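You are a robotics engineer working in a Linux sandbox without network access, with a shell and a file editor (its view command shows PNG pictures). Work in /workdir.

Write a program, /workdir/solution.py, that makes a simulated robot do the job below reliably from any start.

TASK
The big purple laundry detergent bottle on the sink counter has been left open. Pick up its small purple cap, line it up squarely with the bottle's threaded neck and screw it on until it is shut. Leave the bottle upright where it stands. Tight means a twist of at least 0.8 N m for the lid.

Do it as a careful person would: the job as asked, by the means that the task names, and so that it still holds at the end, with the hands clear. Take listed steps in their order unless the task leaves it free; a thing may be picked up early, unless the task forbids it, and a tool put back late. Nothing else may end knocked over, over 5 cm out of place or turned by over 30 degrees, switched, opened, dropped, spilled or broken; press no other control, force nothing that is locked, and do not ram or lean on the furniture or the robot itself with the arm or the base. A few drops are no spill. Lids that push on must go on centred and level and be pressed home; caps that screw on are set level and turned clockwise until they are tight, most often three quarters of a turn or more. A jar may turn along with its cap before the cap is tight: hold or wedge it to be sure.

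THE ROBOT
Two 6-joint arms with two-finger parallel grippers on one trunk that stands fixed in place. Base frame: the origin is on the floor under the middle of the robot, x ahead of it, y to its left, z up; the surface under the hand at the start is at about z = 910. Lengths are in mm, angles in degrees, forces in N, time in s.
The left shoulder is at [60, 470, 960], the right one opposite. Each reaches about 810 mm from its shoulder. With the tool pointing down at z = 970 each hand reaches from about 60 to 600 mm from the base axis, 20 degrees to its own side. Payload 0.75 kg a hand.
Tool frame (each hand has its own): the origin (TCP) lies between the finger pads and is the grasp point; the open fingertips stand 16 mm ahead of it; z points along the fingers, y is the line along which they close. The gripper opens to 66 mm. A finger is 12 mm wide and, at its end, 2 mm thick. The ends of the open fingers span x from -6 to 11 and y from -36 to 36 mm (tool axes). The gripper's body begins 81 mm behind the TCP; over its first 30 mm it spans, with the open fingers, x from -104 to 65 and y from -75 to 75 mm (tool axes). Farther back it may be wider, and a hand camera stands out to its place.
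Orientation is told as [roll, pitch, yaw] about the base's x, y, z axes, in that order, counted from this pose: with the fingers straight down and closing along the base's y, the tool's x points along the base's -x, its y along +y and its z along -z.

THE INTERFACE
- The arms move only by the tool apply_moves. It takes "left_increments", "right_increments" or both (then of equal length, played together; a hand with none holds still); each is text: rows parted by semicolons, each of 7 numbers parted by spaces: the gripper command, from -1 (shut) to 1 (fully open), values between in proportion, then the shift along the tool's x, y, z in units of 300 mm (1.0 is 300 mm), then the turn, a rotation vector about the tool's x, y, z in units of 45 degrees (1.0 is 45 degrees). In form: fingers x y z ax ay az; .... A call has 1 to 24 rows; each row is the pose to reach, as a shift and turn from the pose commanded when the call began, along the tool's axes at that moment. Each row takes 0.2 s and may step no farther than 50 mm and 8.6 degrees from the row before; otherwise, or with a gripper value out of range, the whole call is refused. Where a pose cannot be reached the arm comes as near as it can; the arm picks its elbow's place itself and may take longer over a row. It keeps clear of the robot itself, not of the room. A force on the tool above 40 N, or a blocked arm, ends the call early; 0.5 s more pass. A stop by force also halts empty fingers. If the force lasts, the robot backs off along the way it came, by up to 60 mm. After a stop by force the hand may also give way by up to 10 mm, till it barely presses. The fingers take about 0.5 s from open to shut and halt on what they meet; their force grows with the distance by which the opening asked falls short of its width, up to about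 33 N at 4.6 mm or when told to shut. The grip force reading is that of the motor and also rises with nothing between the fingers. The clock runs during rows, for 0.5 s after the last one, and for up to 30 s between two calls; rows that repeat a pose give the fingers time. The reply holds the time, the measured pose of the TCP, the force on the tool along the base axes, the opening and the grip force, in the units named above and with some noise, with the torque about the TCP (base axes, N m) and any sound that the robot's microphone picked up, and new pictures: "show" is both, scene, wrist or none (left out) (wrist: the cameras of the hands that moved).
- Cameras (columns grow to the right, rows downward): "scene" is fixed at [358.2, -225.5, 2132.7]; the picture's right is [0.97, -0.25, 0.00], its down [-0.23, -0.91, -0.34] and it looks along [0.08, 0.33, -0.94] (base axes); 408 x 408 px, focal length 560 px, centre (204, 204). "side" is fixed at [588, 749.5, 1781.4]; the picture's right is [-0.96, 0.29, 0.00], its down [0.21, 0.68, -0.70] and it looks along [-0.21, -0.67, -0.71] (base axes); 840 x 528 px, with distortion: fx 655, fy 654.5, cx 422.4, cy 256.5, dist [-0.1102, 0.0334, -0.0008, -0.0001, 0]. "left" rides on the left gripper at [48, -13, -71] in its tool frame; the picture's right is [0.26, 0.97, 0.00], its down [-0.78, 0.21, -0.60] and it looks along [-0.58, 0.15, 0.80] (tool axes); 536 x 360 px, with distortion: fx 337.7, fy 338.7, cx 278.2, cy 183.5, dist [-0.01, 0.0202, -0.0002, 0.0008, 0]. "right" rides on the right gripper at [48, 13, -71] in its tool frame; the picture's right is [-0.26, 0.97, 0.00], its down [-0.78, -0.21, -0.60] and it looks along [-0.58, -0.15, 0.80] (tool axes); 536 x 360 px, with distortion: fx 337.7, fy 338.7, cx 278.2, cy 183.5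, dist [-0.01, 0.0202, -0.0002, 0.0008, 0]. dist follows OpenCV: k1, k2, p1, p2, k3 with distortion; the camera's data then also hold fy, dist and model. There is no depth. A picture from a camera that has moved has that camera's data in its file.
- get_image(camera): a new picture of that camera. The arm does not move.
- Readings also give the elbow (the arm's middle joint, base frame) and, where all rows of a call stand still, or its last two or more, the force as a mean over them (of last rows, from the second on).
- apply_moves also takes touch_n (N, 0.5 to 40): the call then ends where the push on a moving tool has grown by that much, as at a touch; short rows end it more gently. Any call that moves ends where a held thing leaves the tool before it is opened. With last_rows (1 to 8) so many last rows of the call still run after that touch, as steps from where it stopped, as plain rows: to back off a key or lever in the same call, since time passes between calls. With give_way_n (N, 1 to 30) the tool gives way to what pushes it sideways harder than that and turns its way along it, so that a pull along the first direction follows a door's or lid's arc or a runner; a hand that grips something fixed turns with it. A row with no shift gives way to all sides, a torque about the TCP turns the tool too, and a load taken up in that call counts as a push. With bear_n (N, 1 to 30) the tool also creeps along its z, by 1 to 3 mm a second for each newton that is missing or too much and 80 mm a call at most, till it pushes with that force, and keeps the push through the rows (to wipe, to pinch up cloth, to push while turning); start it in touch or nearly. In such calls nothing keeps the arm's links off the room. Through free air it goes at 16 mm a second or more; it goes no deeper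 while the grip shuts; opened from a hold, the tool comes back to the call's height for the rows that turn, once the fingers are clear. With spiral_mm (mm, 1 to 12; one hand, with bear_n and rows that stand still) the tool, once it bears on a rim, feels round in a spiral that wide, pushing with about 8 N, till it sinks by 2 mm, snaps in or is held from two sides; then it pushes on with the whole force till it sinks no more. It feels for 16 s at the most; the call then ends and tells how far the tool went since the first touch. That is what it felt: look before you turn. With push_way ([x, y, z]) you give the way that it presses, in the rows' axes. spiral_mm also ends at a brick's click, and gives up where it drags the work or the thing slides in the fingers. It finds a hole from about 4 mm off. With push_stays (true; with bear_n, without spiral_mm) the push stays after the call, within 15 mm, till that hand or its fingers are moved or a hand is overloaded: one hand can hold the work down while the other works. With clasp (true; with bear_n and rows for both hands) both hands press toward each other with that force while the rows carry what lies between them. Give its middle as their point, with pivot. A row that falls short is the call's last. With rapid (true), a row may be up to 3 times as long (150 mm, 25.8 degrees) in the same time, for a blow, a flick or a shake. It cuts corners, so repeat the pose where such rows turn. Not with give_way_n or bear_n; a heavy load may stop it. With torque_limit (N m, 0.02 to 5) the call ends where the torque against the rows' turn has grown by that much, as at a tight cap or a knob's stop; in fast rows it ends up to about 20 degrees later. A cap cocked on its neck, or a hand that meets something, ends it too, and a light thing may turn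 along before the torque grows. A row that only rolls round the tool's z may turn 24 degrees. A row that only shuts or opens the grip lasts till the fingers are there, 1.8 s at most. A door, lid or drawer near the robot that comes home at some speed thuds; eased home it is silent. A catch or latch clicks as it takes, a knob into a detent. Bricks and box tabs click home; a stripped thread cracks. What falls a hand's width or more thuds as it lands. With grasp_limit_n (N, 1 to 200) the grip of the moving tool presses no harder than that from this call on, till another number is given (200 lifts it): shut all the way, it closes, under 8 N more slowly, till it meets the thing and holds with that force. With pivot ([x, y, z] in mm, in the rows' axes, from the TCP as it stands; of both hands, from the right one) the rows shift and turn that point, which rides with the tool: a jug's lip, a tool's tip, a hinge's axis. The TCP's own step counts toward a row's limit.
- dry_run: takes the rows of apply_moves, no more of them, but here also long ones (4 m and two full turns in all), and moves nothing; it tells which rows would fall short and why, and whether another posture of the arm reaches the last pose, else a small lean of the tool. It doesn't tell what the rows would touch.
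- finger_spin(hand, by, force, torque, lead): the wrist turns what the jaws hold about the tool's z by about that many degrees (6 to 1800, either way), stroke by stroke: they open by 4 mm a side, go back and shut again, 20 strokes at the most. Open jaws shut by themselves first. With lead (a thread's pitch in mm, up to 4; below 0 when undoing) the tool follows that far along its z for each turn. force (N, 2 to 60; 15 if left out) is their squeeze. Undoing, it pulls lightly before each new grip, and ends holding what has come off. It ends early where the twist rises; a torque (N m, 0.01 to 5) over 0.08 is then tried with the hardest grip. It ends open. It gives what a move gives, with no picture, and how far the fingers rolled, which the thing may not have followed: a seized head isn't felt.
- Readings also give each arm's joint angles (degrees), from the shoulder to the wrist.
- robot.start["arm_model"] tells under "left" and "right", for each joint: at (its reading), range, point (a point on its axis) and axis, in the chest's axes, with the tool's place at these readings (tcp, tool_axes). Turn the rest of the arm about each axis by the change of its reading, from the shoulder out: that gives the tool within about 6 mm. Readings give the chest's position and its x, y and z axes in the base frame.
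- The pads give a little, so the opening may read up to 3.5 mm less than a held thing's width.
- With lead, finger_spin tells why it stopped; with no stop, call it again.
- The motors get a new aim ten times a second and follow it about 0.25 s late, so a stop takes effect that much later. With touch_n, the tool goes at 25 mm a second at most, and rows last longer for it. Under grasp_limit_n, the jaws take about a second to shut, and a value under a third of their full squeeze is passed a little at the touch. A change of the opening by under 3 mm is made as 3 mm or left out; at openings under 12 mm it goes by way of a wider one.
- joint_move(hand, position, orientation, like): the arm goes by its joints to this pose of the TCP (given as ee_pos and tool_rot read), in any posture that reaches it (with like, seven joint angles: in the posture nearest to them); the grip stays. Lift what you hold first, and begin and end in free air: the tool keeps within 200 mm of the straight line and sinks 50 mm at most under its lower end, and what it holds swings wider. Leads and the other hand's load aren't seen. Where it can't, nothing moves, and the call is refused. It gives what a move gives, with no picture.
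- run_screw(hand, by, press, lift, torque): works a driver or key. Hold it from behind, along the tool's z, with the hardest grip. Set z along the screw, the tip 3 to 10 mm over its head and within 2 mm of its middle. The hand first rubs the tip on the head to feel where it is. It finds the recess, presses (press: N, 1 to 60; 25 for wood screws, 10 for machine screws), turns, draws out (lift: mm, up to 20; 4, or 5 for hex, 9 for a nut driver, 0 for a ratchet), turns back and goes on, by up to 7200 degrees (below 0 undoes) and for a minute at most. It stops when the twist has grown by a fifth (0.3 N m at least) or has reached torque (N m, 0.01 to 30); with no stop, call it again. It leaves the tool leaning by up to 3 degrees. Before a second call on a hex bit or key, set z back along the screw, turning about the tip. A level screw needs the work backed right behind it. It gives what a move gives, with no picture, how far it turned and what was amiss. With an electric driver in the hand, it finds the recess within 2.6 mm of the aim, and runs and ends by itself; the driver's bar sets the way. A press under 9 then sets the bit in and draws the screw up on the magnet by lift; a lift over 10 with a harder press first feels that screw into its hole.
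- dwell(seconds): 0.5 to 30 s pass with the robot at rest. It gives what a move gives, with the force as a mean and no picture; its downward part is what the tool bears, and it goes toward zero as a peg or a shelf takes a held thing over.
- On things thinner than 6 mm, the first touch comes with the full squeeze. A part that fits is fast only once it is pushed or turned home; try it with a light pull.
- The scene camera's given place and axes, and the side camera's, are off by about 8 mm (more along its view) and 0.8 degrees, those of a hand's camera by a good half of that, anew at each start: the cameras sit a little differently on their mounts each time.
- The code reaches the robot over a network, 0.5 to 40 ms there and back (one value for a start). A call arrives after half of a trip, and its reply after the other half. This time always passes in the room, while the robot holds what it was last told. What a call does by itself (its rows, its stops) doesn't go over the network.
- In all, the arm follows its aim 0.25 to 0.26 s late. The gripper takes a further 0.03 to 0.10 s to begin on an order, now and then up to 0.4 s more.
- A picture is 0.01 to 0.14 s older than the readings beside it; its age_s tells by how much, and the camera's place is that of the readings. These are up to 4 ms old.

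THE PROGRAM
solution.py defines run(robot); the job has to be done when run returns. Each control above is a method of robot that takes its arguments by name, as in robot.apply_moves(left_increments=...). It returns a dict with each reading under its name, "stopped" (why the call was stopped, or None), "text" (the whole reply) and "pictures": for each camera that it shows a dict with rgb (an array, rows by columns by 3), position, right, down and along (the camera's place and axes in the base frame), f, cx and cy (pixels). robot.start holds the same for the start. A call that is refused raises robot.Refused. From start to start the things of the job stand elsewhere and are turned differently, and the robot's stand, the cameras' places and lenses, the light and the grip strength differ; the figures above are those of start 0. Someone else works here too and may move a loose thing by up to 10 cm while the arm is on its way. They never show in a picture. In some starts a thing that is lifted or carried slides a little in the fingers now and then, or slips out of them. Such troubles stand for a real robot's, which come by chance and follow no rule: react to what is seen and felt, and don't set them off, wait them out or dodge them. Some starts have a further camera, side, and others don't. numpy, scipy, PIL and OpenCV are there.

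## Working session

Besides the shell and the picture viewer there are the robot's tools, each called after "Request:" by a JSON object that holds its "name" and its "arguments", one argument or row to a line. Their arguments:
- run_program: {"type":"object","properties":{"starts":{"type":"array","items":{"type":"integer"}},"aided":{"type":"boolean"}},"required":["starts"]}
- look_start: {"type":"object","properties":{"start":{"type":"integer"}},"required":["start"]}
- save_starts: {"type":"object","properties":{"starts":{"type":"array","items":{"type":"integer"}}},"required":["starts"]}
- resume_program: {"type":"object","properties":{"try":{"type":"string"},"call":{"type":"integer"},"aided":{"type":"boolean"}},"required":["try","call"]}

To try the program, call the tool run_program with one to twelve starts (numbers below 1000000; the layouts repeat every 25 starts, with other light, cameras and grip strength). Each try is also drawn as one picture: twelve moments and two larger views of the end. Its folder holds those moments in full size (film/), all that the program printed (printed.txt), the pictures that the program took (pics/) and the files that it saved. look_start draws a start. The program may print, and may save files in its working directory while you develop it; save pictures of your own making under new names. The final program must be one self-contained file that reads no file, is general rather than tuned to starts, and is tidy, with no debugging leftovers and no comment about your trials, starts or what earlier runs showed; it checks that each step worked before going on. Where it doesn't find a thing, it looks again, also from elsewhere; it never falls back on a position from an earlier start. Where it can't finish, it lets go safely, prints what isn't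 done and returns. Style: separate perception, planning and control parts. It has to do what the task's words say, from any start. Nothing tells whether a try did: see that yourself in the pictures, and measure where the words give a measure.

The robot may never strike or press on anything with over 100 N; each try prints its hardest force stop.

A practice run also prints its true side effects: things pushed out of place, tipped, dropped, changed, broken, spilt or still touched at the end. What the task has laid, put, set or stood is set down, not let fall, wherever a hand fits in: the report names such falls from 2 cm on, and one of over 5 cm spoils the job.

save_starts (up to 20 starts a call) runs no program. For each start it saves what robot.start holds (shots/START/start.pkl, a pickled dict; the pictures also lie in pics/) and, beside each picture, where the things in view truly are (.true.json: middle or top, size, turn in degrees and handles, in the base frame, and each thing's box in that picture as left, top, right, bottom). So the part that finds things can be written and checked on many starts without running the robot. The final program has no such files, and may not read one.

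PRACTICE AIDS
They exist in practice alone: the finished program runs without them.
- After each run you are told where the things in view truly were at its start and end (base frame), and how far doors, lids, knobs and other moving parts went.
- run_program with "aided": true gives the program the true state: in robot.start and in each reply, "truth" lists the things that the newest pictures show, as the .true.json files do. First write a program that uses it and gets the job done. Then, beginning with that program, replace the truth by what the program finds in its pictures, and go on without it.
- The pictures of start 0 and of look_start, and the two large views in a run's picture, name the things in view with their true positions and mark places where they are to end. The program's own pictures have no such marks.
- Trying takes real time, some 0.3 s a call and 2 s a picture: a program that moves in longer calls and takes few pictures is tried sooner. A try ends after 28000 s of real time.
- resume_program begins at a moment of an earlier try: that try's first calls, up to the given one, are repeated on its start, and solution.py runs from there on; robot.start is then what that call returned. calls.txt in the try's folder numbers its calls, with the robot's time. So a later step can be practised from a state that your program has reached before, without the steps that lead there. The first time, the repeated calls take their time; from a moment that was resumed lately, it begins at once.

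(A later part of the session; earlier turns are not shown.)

View /workdir/runs/044_start1020/film.png

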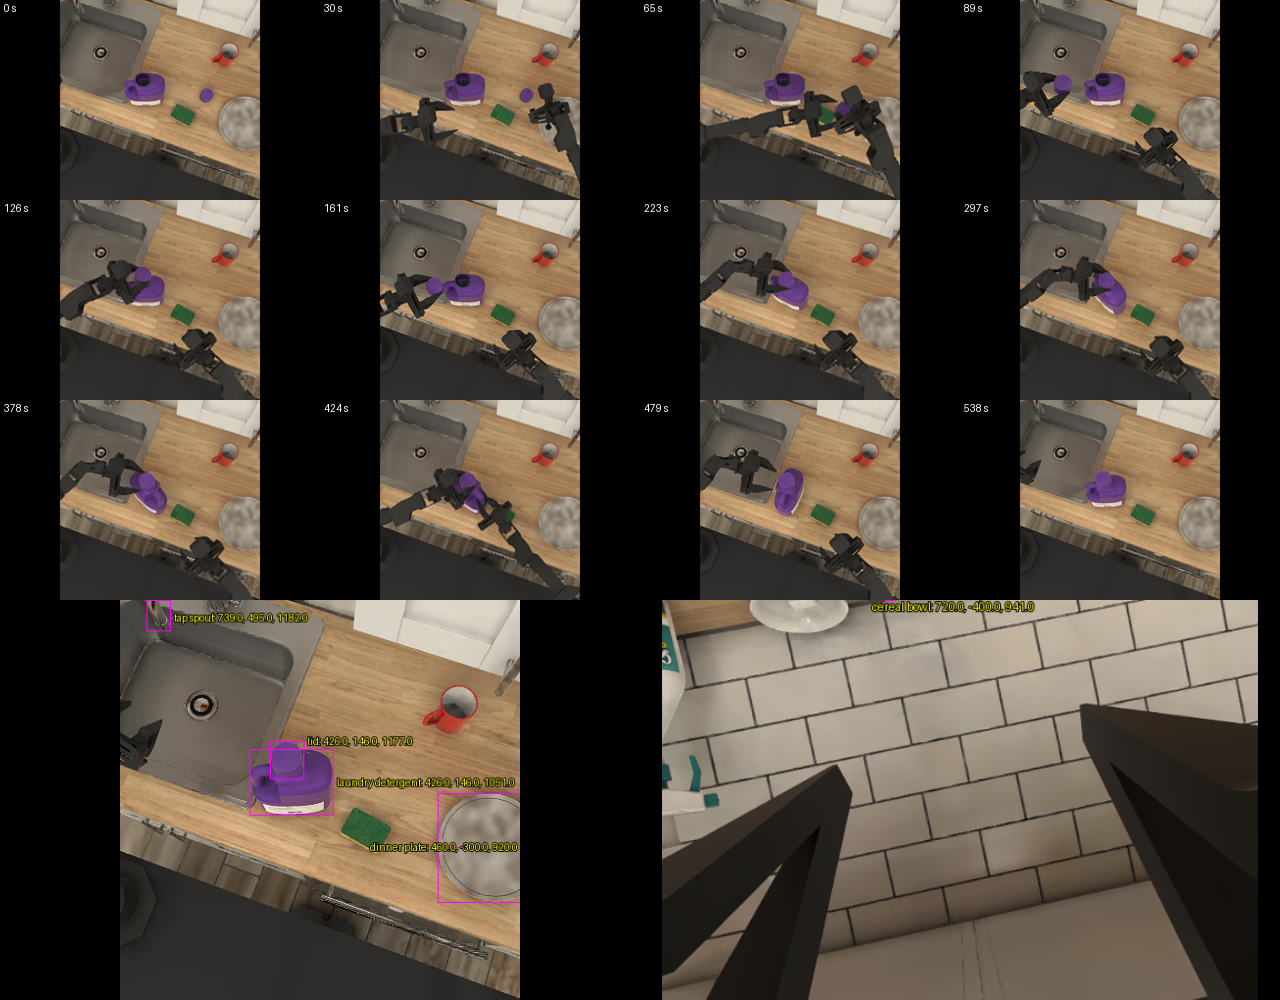

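Request:
{"name": "run_program", "arguments": {
  "starts": [1008,1009,1012,1013,1014,1015,1016,1018,1019,1021,1022,1023],
  "aided": false
}}

```text
start 1008: the program ran to its end; ended at 457 s after 285 calls; force stops 0; side effects: none; picture: runs/045_start1008/film.png
truly, at the start (base frame, mm): laundry detergent middle [530.0, 129.0, 1051.0], turned 172.0 degrees; dinner plate middle [460.0, -300.0, 920.0], turned 90.0 degrees; dish cloth middle [480.0, -690.0, 911.0], its own corners [[659.0, -817.0, 911.0], [610.0, -521.0, 911.0], [309.0, -565.0, 911.0], [361.0, -864.0, 911.0]], 100% lying open; tap spout middle [739.0, 495.0, 1182.0], turned to 0.0 degrees (shut 0.0, open 60.0)
truly, at the end (base frame, mm): laundry detergent middle [530.0, 129.0, 1051.0], turned 174.0 degrees; lid middle [530.0, 129.0, 1176.0], turned -145.0 degrees; dinner plate middle [460.0, -300.0, 920.0], turned 90.0 degrees; tap spout middle [739.0, 495.0, 1182.0], turned to 0.0 degrees (shut 0.0, open 60.0); cereal bowl middle [720.0, -400.0, 941.0], turned 90.0 degrees; dish cloth middle [480.0, -690.0, 911.0], its own corners [[659.0, -817.0, 911.0], [610.0, -521.0, 911.0], [309.0, -565.0, 911.0], [361.0, -864.0, 911.0]], 100% lying open
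truly, parts that move: tap spout turns from 0 (shut) to 60 (open) degrees: 0 at the start, 0 to 0 on the way, 0 at the end; dishwasher program dial turns from 0 (shut) to 240 (open) degrees: 0 at the start, 0 to 0 on the way, 0 at the end; candles drawer slides from 0 (shut) to 95 (open) mm: 0 at the start, 0 to 0 on the way, 0 at the end; tap lever turns from 0 (shut) to 40 (open) degrees: 0 at the start, 0 to 0 on the way, 0 at the end
The cap is screwed on tight.

start 1009: the program ran to its end; ended at 377 s after 237 calls; force stops 0; side effects: none; picture: runs/045_start1009/film.png
truly, at the start (base frame, mm): laundry detergent middle [586.0, 117.0, 1051.0], turned -5.0 degrees; dish cloth middle [480.0, -640.0, 911.0], its own corners [[659.0, -767.0, 911.0], [610.0, -471.0, 911.0], [309.0, -515.0, 911.0], [361.0, -814.0, 911.0]], 100% lying open; dinner plate middle [460.0, -250.0, 920.0], turned 90.0 degrees; kitchen roll middle [600.0, -760.0, 1026.0], turned 90.0 degrees; tap spout middle [739.0, 545.0, 1182.0], turned to 0.0 degrees (shut 0.0, open 60.0)
truly, at the end (base frame, mm): laundry detergent middle [585.0, 119.0, 1051.0], turned -8.0 degrees; lid middle [585.0, 119.0, 1177.0], turned -147.0 degrees; dinner plate middle [460.0, -250.0, 920.0], turned 90.0 degrees; tap spout middle [739.0, 545.0, 1182.0], turned to 0.0 degrees (shut 0.0, open 60.0); dish cloth middle [480.0, -640.0, 911.0], its own corners [[659.0, -767.0, 911.0], [610.0, -471.0, 911.0], [309.0, -515.0, 911.0], [361.0, -814.0, 911.0]], 100% lying open; cereal bowl middle [720.0, -350.0, 941.0], turned 90.0 degrees
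truly, parts that move: tap spout turns from 0 (shut) to 60 (open) degrees: 0 at the start, 0 to 0 on the way, 0 at the end; dishwasher program dial turns from 0 (shut) to 240 (open) degrees: 0 at the start, 0 to 0 on the way, 0 at the end; dishwasher power button slides from 0 (shut) to 2 (open) mm: -0 at the start, -0 to -0 on the way, -0 at the end; candles drawer slides from 0 (shut) to 95 (open) mm: -0 at the start, -0 to -0 on the way, -0 at the end; tap lever turns from 0 (shut) to 40 (open) degrees: 0 at the start, 0 to 0 on the way, 0 at the end
The cap is screwed on tight.

start 1012: the program ran to its end; ended at 439 s after 269 calls; force stops 0; side effects: none; picture: runs/045_start1012/film.png
truly, at the start (base frame, mm): laundry detergent middle [528.0, 143.0, 1051.0], turned 109.0 degrees; dish cloth middle [480.0, -590.0, 911.0], its own corners [[659.0, -717.0, 911.0], [610.0, -421.0, 911.0], [309.0, -465.0, 911.0], [361.0, -764.0, 911.0]], 100% lying open; dinner plate middle [460.0, -200.0, 920.0], turned 90.0 degrees; kitchen roll middle [600.0, -710.0, 1026.0], turned 90.0 degrees
truly, at the end (base frame, mm): laundry detergent middle [531.0, 150.0, 1051.0], turned 111.0 degrees; lid middle [531.0, 150.0, 1177.0], turned -145.0 degrees; dinner plate middle [460.0, -200.0, 920.0], turned 90.0 degrees; dish cloth middle [480.0, -590.0, 911.0], its own corners [[659.0, -717.0, 911.0], [610.0, -421.0, 911.0], [309.0, -465.0, 911.0], [361.0, -764.0, 911.0]], 100% lying open; tap spout middle [739.0, 595.0, 1182.0], turned to 0.0 degrees (shut 0.0, open 60.0); kitchen roll middle [600.0, -710.0, 1026.0], turned 90.0 degrees; cereal bowl middle [720.0, -300.0, 941.0], turned 90.0 degrees; sponge middle [400.0, 70.0, 926.0]
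truly, parts that move: tap spout turns from 0 (shut) to 60 (open) degrees: 0 at the start, 0 to 0 on the way, 0 at the end; dishwasher program dial turns from 0 (shut) to 240 (open) degrees: 0 at the start, 0 to 0 on the way, 0 at the end; dishwasher power button slides from 0 (shut) to 2 (open) mm: -0 at the start, -0 to -0 on the way, -0 at the end; candles drawer slides from 0 (shut) to 95 (open) mm: -0 at the start, -0 to -0 on the way, -0 at the end
The cap is screwed on tight.

start 1013: the program ran to its end; ended at 477 s after 321 calls; force stops 0; side effects: none; picture: runs/045_start1013/film.png
truly, at the start (base frame, mm): laundry detergent middle [568.0, 209.0, 1051.0], turned -37.0 degrees; dish cloth middle [480.0, -640.0, 911.0], its own corners [[659.0, -767.0, 911.0], [610.0, -471.0, 911.0], [309.0, -515.0, 911.0], [361.0, -814.0, 911.0]], 100% lying open; dinner plate middle [460.0, -250.0, 920.0], turned 90.0 degrees; kitchen roll middle [600.0, -760.0, 1026.0], turned 90.0 degrees; tap spout middle [739.0, 545.0, 1182.0], turned to 0.0 degrees (shut 0.0, open 60.0)
truly, at the end (base frame, mm): laundry detergent middle [566.0, 209.0, 1051.0], turned -39.0 degrees; lid middle [566.0, 209.0, 1177.0], turned -137.0 degrees; dinner plate middle [460.0, -250.0, 920.0], turned 90.0 degrees; tap spout middle [739.0, 545.0, 1182.0], turned to 0.0 degrees (shut 0.0, open 60.0); dish cloth middle [480.0, -640.0, 911.0], its own corners [[659.0, -767.0, 911.0], [610.0, -471.0, 911.0], [309.0, -515.0, 911.0], [361.0, -814.0, 911.0]], 100% lying open; cereal bowl middle [720.0, -350.0, 941.0], turned 90.0 degrees
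truly, parts that move: tap spout turns from 0 (shut) to 60 (open) degrees: 0 at the start, 0 to 0 on the way, 0 at the end; candles drawer slides from 0 (shut) to 95 (open) mm: 0 at the start, 0 to 0 on the way, 0 at the end; tap lever turns from 0 (shut) to 40 (open) degrees: 0 at the start, 0 to 0 on the way, 0 at the end; bouillon drawer slides from 0 (shut) to 95 (open) mm: 0 at the start, 0 to 0 on the way, 0 at the end; ginger drawer slides from 0 (shut) to 95 (open) mm: 0 at the start, 0 to 0 on the way, 0 at the end
The cap is screwed on tight.

start 1014: the program ran to its end; ended at 431 s after 269 calls; force stops 0; side effects: none; picture: runs/045_start1014/film.png
truly, at the start (base frame, mm): laundry detergent middle [601.0, 119.0, 1051.0], turned 56.0 degrees; dish cloth middle [480.0, -640.0, 911.0], its own corners [[659.0, -767.0, 911.0], [610.0, -471.0, 911.0], [309.0, -515.0, 911.0], [361.0, -814.0, 911.0]], 100% lying open; dinner plate middle [460.0, -250.0, 920.0], turned 90.0 degrees; kitchen roll middle [600.0, -760.0, 1026.0], turned 90.0 degrees; tap spout middle [739.0, 545.0, 1182.0], turned to 0.0 degrees (shut 0.0, open 60.0)
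truly, at the end (base frame, mm): laundry detergent middle [599.0, 119.0, 1051.0], turned 58.0 degrees; lid middle [599.0, 119.0, 1177.0], turned -138.0 degrees; dinner plate middle [460.0, -250.0, 920.0], turned 90.0 degrees; tap spout middle [739.0, 545.0, 1182.0], turned to 0.0 degrees (shut 0.0, open 60.0); dish cloth middle [480.0, -640.0, 911.0], its own corners [[659.0, -767.0, 911.0], [610.0, -471.0, 911.0], [309.0, -515.0, 911.0], [361.0, -814.0, 911.0]], 100% lying open; cereal bowl middle [720.0, -350.0, 941.0], turned 90.0 degrees
truly, parts that move: tap spout turns from 0 (shut) to 60 (open) degrees: 0 at the start, 0 to 0 on the way, 0 at the end; candles drawer slides from 0 (shut) to 95 (open) mm: 0 at the start, 0 to 0 on the way, 0 at the end; tap lever turns from 0 (shut) to 40 (open) degrees: 0 at the start, 0 to 0 on the way, 0 at the end
The cap is screwed on tight.

start 1015: the program ran to its end; ended at 462 s after 290 calls; force stops 0; side effects: none; picture: runs/045_start1015/film.png
truly, at the start (base frame, mm): laundry detergent middle [546.0, 68.0, 1051.0], turned -158.0 degrees; dinner plate middle [460.0, -350.0, 920.0], turned 90.0 degrees; dish cloth middle [480.0, -740.0, 911.0], its own corners [[659.0, -867.0, 911.0], [610.0, -571.0, 911.0], [309.0, -615.0, 911.0], [361.0, -914.0, 911.0]], 100% lying open; tap spout middle [739.0, 445.0, 1182.0], turned to 0.0 degrees (shut 0.0, open 60.0); lid middle [520.0, -150.0, 930.0], turned 90.0 degrees
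truly, at the end (base frame, mm): laundry detergent middle [545.0, 73.0, 1051.0], turned -161.0 degrees; dinner plate middle [460.0, -350.0, 920.0], turned 90.0 degrees; tap spout middle [739.0, 445.0, 1182.0], turned to 0.0 degrees (shut 0.0, open 60.0); lid middle [545.0, 73.0, 1177.0], turned -154.0 degrees; cereal bowl middle [720.0, -450.0, 941.0], turned 90.0 degrees; sponge middle [400.0, -80.0, 926.0]
truly, parts that move: tap spout turns from 0 (shut) to 60 (open) degrees: 0 at the start, 0 to 0 on the way, 0 at the end; candles drawer slides from 0 (shut) to 95 (open) mm: -0 at the start, -0 to -0 on the way, -0 at the end; tap lever turns from 0 (shut) to 40 (open) degrees: 0 at the start, 0 to 0 on the way, 0 at the end
The cap is screwed on tight.

start 1016: the program ran to its end; ended at 484 s after 300 calls; force stops 0; side effects: none; picture: runs/045_start1016/film.png
truly, at the start (base frame, mm): laundry detergent middle [564.0, 210.0, 1051.0], turned -156.0 degrees; dish cloth middle [480.0, -640.0, 911.0], its own corners [[659.0, -767.0, 911.0], [610.0, -471.0, 911.0], [309.0, -515.0, 911.0], [361.0, -814.0, 911.0]], 100% lying open; dinner plate middle [460.0, -250.0, 920.0], turned 90.0 degrees; kitchen roll middle [600.0, -760.0, 1026.0], turned 90.0 degrees; tap spout middle [739.0, 545.0, 1182.0], turned to 0.0 degrees (shut 0.0, open 60.0)
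truly, at the end (base frame, mm): laundry detergent middle [563.0, 211.0, 1051.0], turned -154.0 degrees; lid middle [563.0, 211.0, 1177.0], turned -132.0 degrees; dinner plate middle [460.0, -250.0, 920.0], turned 90.0 degrees; tap spout middle [739.0, 545.0, 1182.0], turned to 0.0 degrees (shut 0.0, open 60.0); dish cloth middle [480.0, -640.0, 911.0], its own corners [[659.0, -767.0, 911.0], [610.0, -471.0, 911.0], [309.0, -515.0, 911.0], [361.0, -814.0, 911.0]], 100% lying open; cereal bowl middle [720.0, -350.0, 941.0], turned 90.0 degrees
truly, parts that move: tap spout turns from 0 (shut) to 60 (open) degrees: 0 at the start, 0 to 0 on the way, 0 at the end; dishwasher program dial turns from 0 (shut) to 240 (open) degrees: 0 at the start, 0 to 0 on the way, 0 at the end; dishwasher power button slides from 0 (shut) to 2 (open) mm: -0 at the start, -0 to -0 on the way, -0 at the end; candles drawer slides from 0 (shut) to 95 (open) mm: -0 at the start, -0 to -0 on the way, -0 at the end; tap lever turns from 0 (shut) to 40 (open) degrees: 0 at the start, 0 to 0 on the way, 0 at the end; bouillon drawer slides from 0 (shut) to 95 (open) mm: 0 at the start, 0 to 0 on the way, 0 at the end
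The cap is screwed on tight.

start 1018: the program ran to its end; ended at 515 s after 318 calls; force stops 0; side effects: none; picture: runs/045_start1018/film.png
truly, at the start (base frame, mm): laundry detergent middle [535.0, 273.0, 1051.0], turned -169.0 degrees; dish cloth middle [480.0, -590.0, 911.0], its own corners [[659.0, -717.0, 911.0], [610.0, -421.0, 911.0], [309.0, -465.0, 911.0], [361.0, -764.0, 911.0]], 100% lying open; dinner plate middle [460.0, -200.0, 920.0], turned 90.0 degrees; kitchen roll middle [600.0, -710.0, 1026.0], turned 90.0 degrees
truly, at the end (base frame, mm): laundry detergent middle [530.0, 275.0, 1051.0], turned -168.0 degrees; lid middle [530.0, 275.0, 1177.0], turned -136.0 degrees; dish cloth middle [480.0, -590.0, 911.0], its own corners [[659.0, -717.0, 911.0], [610.0, -421.0, 911.0], [309.0, -465.0, 911.0], [361.0, -764.0, 911.0]], 100% lying open; dinner plate middle [460.0, -200.0, 920.0], turned 90.0 degrees; tap spout middle [739.0, 595.0, 1182.0], turned to 0.0 degrees (shut 0.0, open 60.0); kitchen roll middle [600.0, -710.0, 1026.0], turned 90.0 degrees; sponge middle [400.0, 70.0, 926.0]; cereal bowl middle [720.0, -300.0, 941.0], turned 90.0 degrees
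truly, parts that move: tap spout turns from 0 (shut) to 60 (open) degrees: 0 at the start, 0 to 0 on the way, 0 at the end; dishwasher program dial turns from 0 (shut) to 240 (open) degrees: 0 at the start, 0 to 0 on the way, 0 at the end; candles drawer slides from 0 (shut) to 95 (open) mm: 0 at the start, 0 to 0 on the way, 0 at the end; tap lever turns from 0 (shut) to 40 (open) degrees: 0 at the start, 0 to 0 on the way, 0 at the end
Trouble: the cap did not go over the neck.
The cap is screwed on tight.

start 1019: the program ran to its end; ended at 449 s after 286 calls; force stops 0; side effects: none; picture: runs/045_start1019/film.png
truly, at the start (base frame, mm): laundry detergent middle [587.0, 225.0, 1052.0], turned -13.0 degrees; dish cloth middle [480.0, -640.0, 911.0], its own corners [[659.0, -767.0, 911.0], [610.0, -471.0, 911.0], [309.0, -515.0, 911.0], [361.0, -814.0, 911.0]], 100% lying open; dinner plate middle [460.0, -250.0, 920.0], turned 90.0 degrees; kitchen roll middle [600.0, -760.0, 1026.0], turned 90.0 degrees; tap spout middle [739.0, 545.0, 1182.0], turned to 0.0 degrees (shut 0.0, open 60.0)
truly, at the end (base frame, mm): laundry detergent middle [586.0, 224.0, 1051.0], turned -14.0 degrees; lid middle [586.0, 224.0, 1177.0], turned -136.0 degrees; dinner plate middle [460.0, -250.0, 920.0], turned 90.0 degrees; tap spout middle [739.0, 545.0, 1182.0], turned to 0.0 degrees (shut 0.0, open 60.0); dish cloth middle [480.0, -640.0, 911.0], its own corners [[659.0, -767.0, 911.0], [610.0, -471.0, 911.0], [309.0, -515.0, 911.0], [361.0, -814.0, 911.0]], 100% lying open; cereal bowl middle [720.0, -350.0, 941.0], turned 90.0 degrees
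truly, parts that move: tap spout turns from 0 (shut) to 60 (open) degrees: 0 at the start, 0 to 0 on the way, 0 at the end; candles drawer slides from 0 (shut) to 95 (open) mm: 0 at the start, 0 to 0 on the way, 0 at the end; tap lever turns from 0 (shut) to 40 (open) degrees: 0 at the start, 0 to 0 on the way, 0 at the end; bouillon drawer slides from 0 (shut) to 95 (open) mm: 0 at the start, 0 to 0 on the way, 0 at the end
The cap is screwed on tight.

start 1021: the program ran to its end; ended at 467 s after 297 calls; force stops 0; side effects: none; picture: runs/045_start1021/film.png
truly, at the start (base frame, mm): laundry detergent middle [589.0, 217.0, 1051.0], turned 25.0 degrees; dish cloth middle [530.0, -590.0, 911.0], its own corners [[709.0, -717.0, 911.0], [660.0, -421.0, 911.0], [359.0, -465.0, 911.0], [411.0, -764.0, 911.0]], 100% lying open; dinner plate middle [510.0, -200.0, 920.0], turned 90.0 degrees; kitchen roll middle [650.0, -710.0, 1026.0], turned 90.0 degrees
truly, at the end (base frame, mm): laundry detergent middle [591.0, 219.0, 1051.0], turned 29.0 degrees; lid middle [591.0, 219.0, 1177.0], turned -144.0 degrees; dinner plate middle [510.0, -200.0, 920.0], turned 90.0 degrees; dish cloth middle [530.0, -590.0, 911.0], its own corners [[709.0, -717.0, 911.0], [660.0, -421.0, 911.0], [359.0, -465.0, 911.0], [411.0, -764.0, 911.0]], 100% lying open; tap spout middle [789.0, 595.0, 1182.0], turned to 0.0 degrees (shut 0.0, open 60.0); sponge middle [450.0, 70.0, 926.0]
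truly, parts that move: tap spout turns from 0 (shut) to 60 (open) degrees: 0 at the start, 0 to 0 on the way, 0 at the end
The cap is screwed on tight.

start 1022: the program ran to its end; ended at 495 s after 316 calls; force stops 0; side effects: none; picture: runs/045_start1022/film.png
truly, at the start (base frame, mm): laundry detergent middle [532.0, 204.0, 1051.0], turned 26.0 degrees; dish cloth middle [480.0, -640.0, 911.0], its own corners [[659.0, -767.0, 911.0], [610.0, -471.0, 911.0], [309.0, -515.0, 911.0], [361.0, -814.0, 911.0]], 100% lying open; dinner plate middle [460.0, -250.0, 920.0], turned 90.0 degrees; kitchen roll middle [600.0, -760.0, 1026.0], turned 90.0 degrees; tap spout middle [739.0, 545.0, 1182.0], turned to 0.0 degrees (shut 0.0, open 60.0)
truly, at the end (base frame, mm): laundry detergent middle [533.0, 204.0, 1051.0], turned 28.0 degrees; lid middle [533.0, 204.0, 1177.0], turned -138.0 degrees; dinner plate middle [460.0, -250.0, 920.0], turned 90.0 degrees; tap spout middle [739.0, 545.0, 1182.0], turned to 0.0 degrees (shut 0.0, open 60.0); cereal bowl middle [720.0, -350.0, 941.0], turned 90.0 degrees
truly, parts that move: tap spout turns from 0 (shut) to 60 (open) degrees: 0 at the start, 0 to 0 on the way, 0 at the end; tap lever turns from 0 (shut) to 40 (open) degrees: 0 at the start, 0 to 0 on the way, 0 at the end; candles drawer slides from 0 (shut) to 95 (open) mm: -0 at the start, -0 to -0 on the way, -0 at the end
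The cap is screwed on tight.

start 1023: the program ran to its end; ended at 397 s after 251 calls; force stops 0; side effects: none; picture: runs/045_start1023/film.png
truly, at the start (base frame, mm): laundry detergent middle [587.0, 133.0, 1051.0], turned -59.0 degrees; dinner plate middle [460.0, -300.0, 920.0], turned 90.0 degrees; dish cloth middle [480.0, -690.0, 911.0], its own corners [[659.0, -817.0, 911.0], [610.0, -521.0, 911.0], [309.0, -565.0, 911.0], [361.0, -864.0, 911.0]], 100% lying open; tap spout middle [739.0, 495.0, 1182.0], turned to 0.0 degrees (shut 0.0, open 60.0)
truly, at the end (base frame, mm): laundry detergent middle [587.0, 134.0, 1051.0], turned -59.0 degrees; dinner plate middle [460.0, -300.0, 920.0], turned 90.0 degrees; lid middle [587.0, 134.0, 1177.0], turned -135.0 degrees; tap spout middle [739.0, 495.0, 1182.0], turned to 0.0 degrees (shut 0.0, open 60.0); cereal bowl middle [720.0, -400.0, 941.0], turned 90.0 degrees; dish cloth middle [480.0, -690.0, 911.0], its own corners [[659.0, -817.0, 911.0], [610.0, -521.0, 911.0], [309.0, -565.0, 911.0], [361.0, -864.0, 911.0]], 100% lying open
truly, parts that move: tap spout turns from 0 (shut) to 60 (open) degrees: 0 at the start, 0 to 0 on the way, 0 at the end; dishwasher program dial turns from 0 (shut) to 240 (open) degrees: 0 at the start, 0 to 0 on the way, 0 at the end; candles drawer slides from 0 (shut) to 95 (open) mm: -0 at the start, -0 to -0 on the way, -0 at the end; ginger drawer slides from 0 (shut) to 95 (open) mm: 0 at the start, 0 to 0 on the way, 0 at the end; bouillon drawer slides from 0 (shut) to 95 (open) mm: 0 at the start, 0 to 0 on the way, 0 at the end; tap lever turns from 0 (shut) to 40 (open) degrees: 0 at the start, 0 to 0 on the way, 0 at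 the end
Trouble: the cap did not go over the neck.
The cap is screwed on tight.
```

```bash
cd /workdir; for s in 1017 1003; do echo == $s; head -3 runs/044_start$s/calls.txt | cut -c1-200; grep -n -i -E "stop|force" runs/044_start$s/calls.txt | cut -c1-260 | head; done
```

```text
== 1017
1 0.1 s get_image
2 1.0 s joint_move
3 4.3 s apply_moves
== 1003
1 0.1 s get_image
2 0.9 s joint_move
3 4.3 s apply_moves
```

Request:
{"name": "run_program", "arguments": {
  "starts": [1024],
  "aided": false
}}

```text
start 1024: the program ran to its end; ended at 490 s after 310 calls; force stops 1, the hardest at 40 N; side effects: none; picture: runs/046_start1024/film.png
truly, at the start (base frame, mm): laundry detergent middle [660.0, 189.0, 1051.0], turned 149.0 degrees; dish cloth middle [480.0, -590.0, 911.0], its own corners [[659.0, -717.0, 911.0], [610.0, -421.0, 911.0], [309.0, -465.0, 911.0], [361.0, -764.0, 911.0]], 100% lying open; dinner plate middle [460.0, -200.0, 920.0], turned 90.0 degrees; kitchen roll middle [600.0, -710.0, 1026.0], turned 90.0 degrees
truly, at the end (base frame, mm): laundry detergent middle [661.0, 192.0, 1051.0], turned 148.0 degrees; lid middle [661.0, 192.0, 1177.0], turned -135.0 degrees; dish cloth middle [480.0, -590.0, 911.0], its own corners [[659.0, -717.0, 911.0], [610.0, -421.0, 911.0], [309.0, -465.0, 911.0], [361.0, -764.0, 911.0]], 100% lying open; dinner plate middle [460.0, -200.0, 920.0], turned 90.0 degrees; kitchen roll middle [600.0, -710.0, 1026.0], turned 90.0 degrees; sponge middle [400.0, 70.0, 926.0]
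truly, parts that move: tap spout turns from 0 (shut) to 60 (open) degrees: 0 at the start, 0 to 0 on the way, 0 at the end; candles drawer slides from 0 (shut) to 95 (open) mm: 0 at the start, 0 to 0 on the way, 0 at the end; ginger drawer slides from 0 (shut) to 95 (open) mm: 0 at the start, 0 to 0 on the way, 0 at the end; bouillon drawer slides from 0 (shut) to 95 (open) mm: 0 at the start, 0 to 0 on the way, 0 at the end; tap lever turns from 0 (shut) to 40 (open) degrees: 0 at the start, 0 to 0 on the way, 0 at the end
The cap is screwed on tight.
```

View /workdir/runs/045_start1018/film.png

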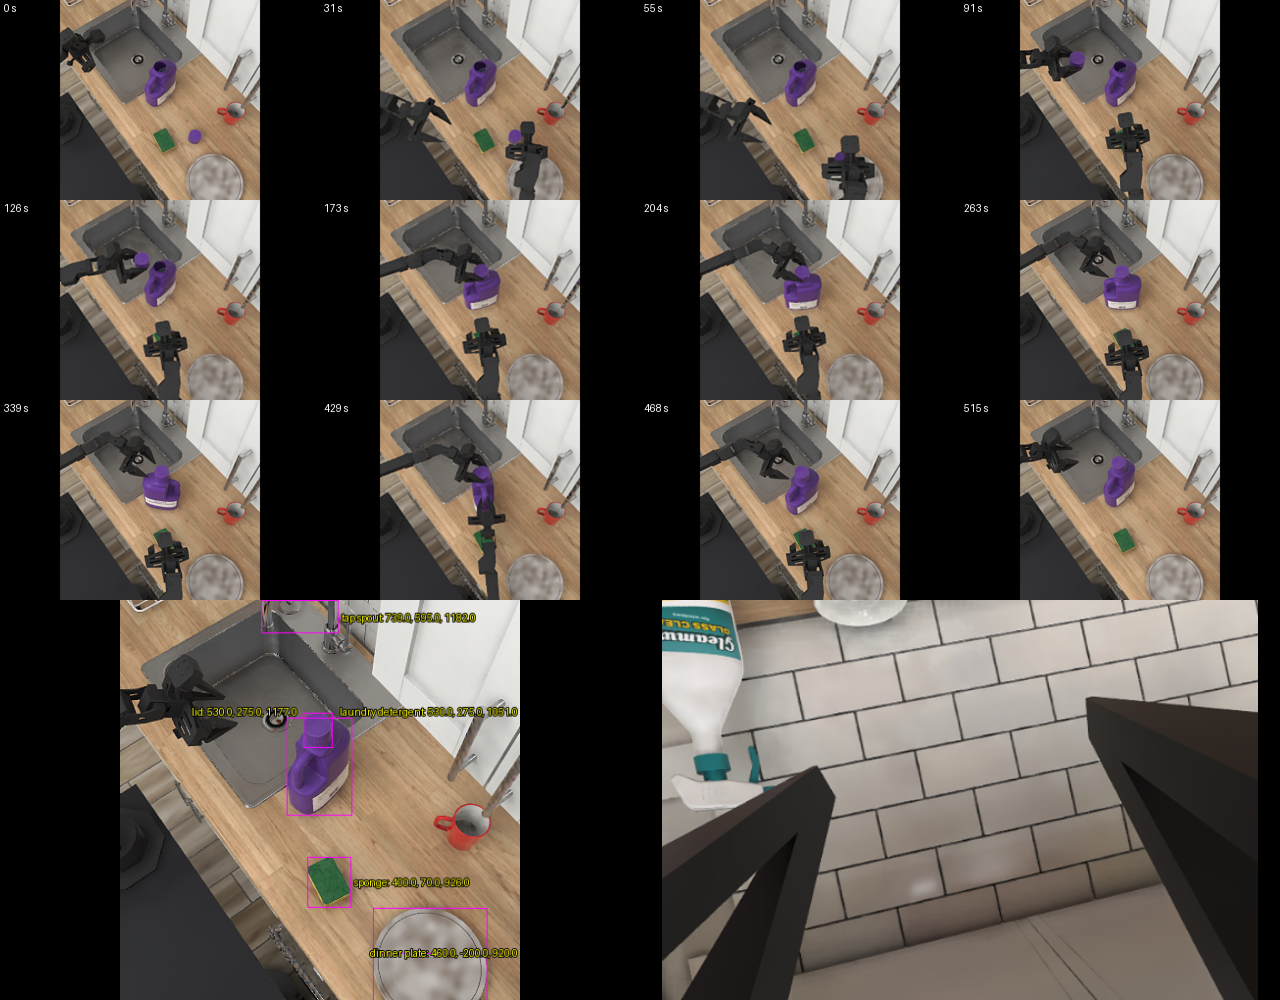

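```bash
cd /workdir; cat dev/lp.py; for s in 045_start1018 045_start1023 044_start1020; do echo $s; ls runs/$s/pics | grep left.png | head -40 | tr '\n' ' '; echo; done
```

```text
import sys,cv2,numpy as np,glob
# usage: lp.py run cols scale name ... (pics of a run) -> dev/m0.png
d=glob.glob(f'/workdir/runs/*{sys.argv[1]}')[-1];cols,sc=int(sys.argv[2]),float(sys.argv[3]);ims=[]
for a in sys.argv[4:]:
    for f in sorted(glob.glob(f'{d}/pics/{a}*.png')):
        im=cv2.imread(f)
        if 'left' in f or 'right' in f: im=im[::-1,::-1]
        s=sc*360/im.shape[0];im=cv2.resize(np.ascontiguousarray(im),None,fx=s,fy=s,interpolation=cv2.INTER_AREA if s<1 else cv2.INTER_CUBIC)
        cv2.putText(im,f.split('/')[-1][:-4],(4,16),0,0.5,(0,255,255),1);ims.append(im)
H=max(i.shape[0] for i in ims);W=max(i.shape[1] for i in ims)
ims=[cv2.copyMakeBorder(i,0,H-i.shape[0],0,W-i.shape[1],0) for i in ims]
while len(ims)%cols:ims.append(np.zeros_like(ims[0]))
cv2.imwrite('/workdir/dev/m0.png',np.vstack([np.hstack(ims[r:r+cols]) for r in range(0,len(ims),cols)]))
045_start1018
000_left.png 004_left.png 006_left.png 013_left.png 016_left.png 018_left.png 046_left.png 049_left.png 053_left.png 066_left.png 072_left.png 075_left.png 083_left.png 090_left.png 095_left.png 097_left.png 102_left.png 108_left.png 114_left.png 117_left.png 123_left.png 142_left.png 160_left.png 177_left.png 192_left.png 207_left.png 222_left.png 238_left.png 276_left.png 315_left.png 327_left.png 329_left.png 351_left.png 
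045_start1023
000_left.png 004_left.png 006_left.png 013_left.png 016_left.png 018_left.png 041_left.png 044_left.png 048_left.png 061_left.png 066_left.png 069_left.png 072_left.png 079_left.png 084_left.png 086_left.png 090_left.png 097_left.png 102_left.png 105_left.png 112_left.png 130_left.png 146_left.png 164_left.png 179_left.png 216_left.png 254_left.png 269_left.png 281_left.png 
044_start1020
000_left.png 004_left.png 005_left.png 013_left.png 016_left.png 018_left.png 045_left.png 048_left.png 054_left.png 068_left.png 073_left.png 076_left.png 081_left.png 087_left.png 092_left.png 094_left.png 098_left.png 104_left.png 110_left.png 112_left.png 114_left.png 117_left.png 123_left.png 129_left.png 134_left.png 136_left.png 145_left.png 151_left.png 157_left.png 159_left.png 165_left.png 185_left.png 201_left.png 216_left.png 232_left.png 247_left.png 264_left.png 300_left.png 336_left.png 350_left.png 
```

```bash
cd /workdir; for d in runs/044_start1005 runs/045_start1018 runs/046_start1024; do cmp solution.py $d/solution.py && echo "same as $d"; done; grep -E "^(import|from) " solution.py; grep -c Trouble runs/04[456]_start*/printed.txt | grep -v ':0'; grep -l "screwed on tight" runs/04[456]_start*/printed.txt | wc -l
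```

```text
same as runs/044_start1005
same as runs/045_start1018
same as runs/046_start1024
from dataclasses import dataclass, field
from itertools import cycle
import cv2
import numpy as np
from scipy.ndimage import map_coordinates
from scipy.spatial.transform import Rotation
runs/044_start1020/printed.txt:3
runs/045_start1018/printed.txt:1
runs/045_start1023/printed.txt:1
25
```

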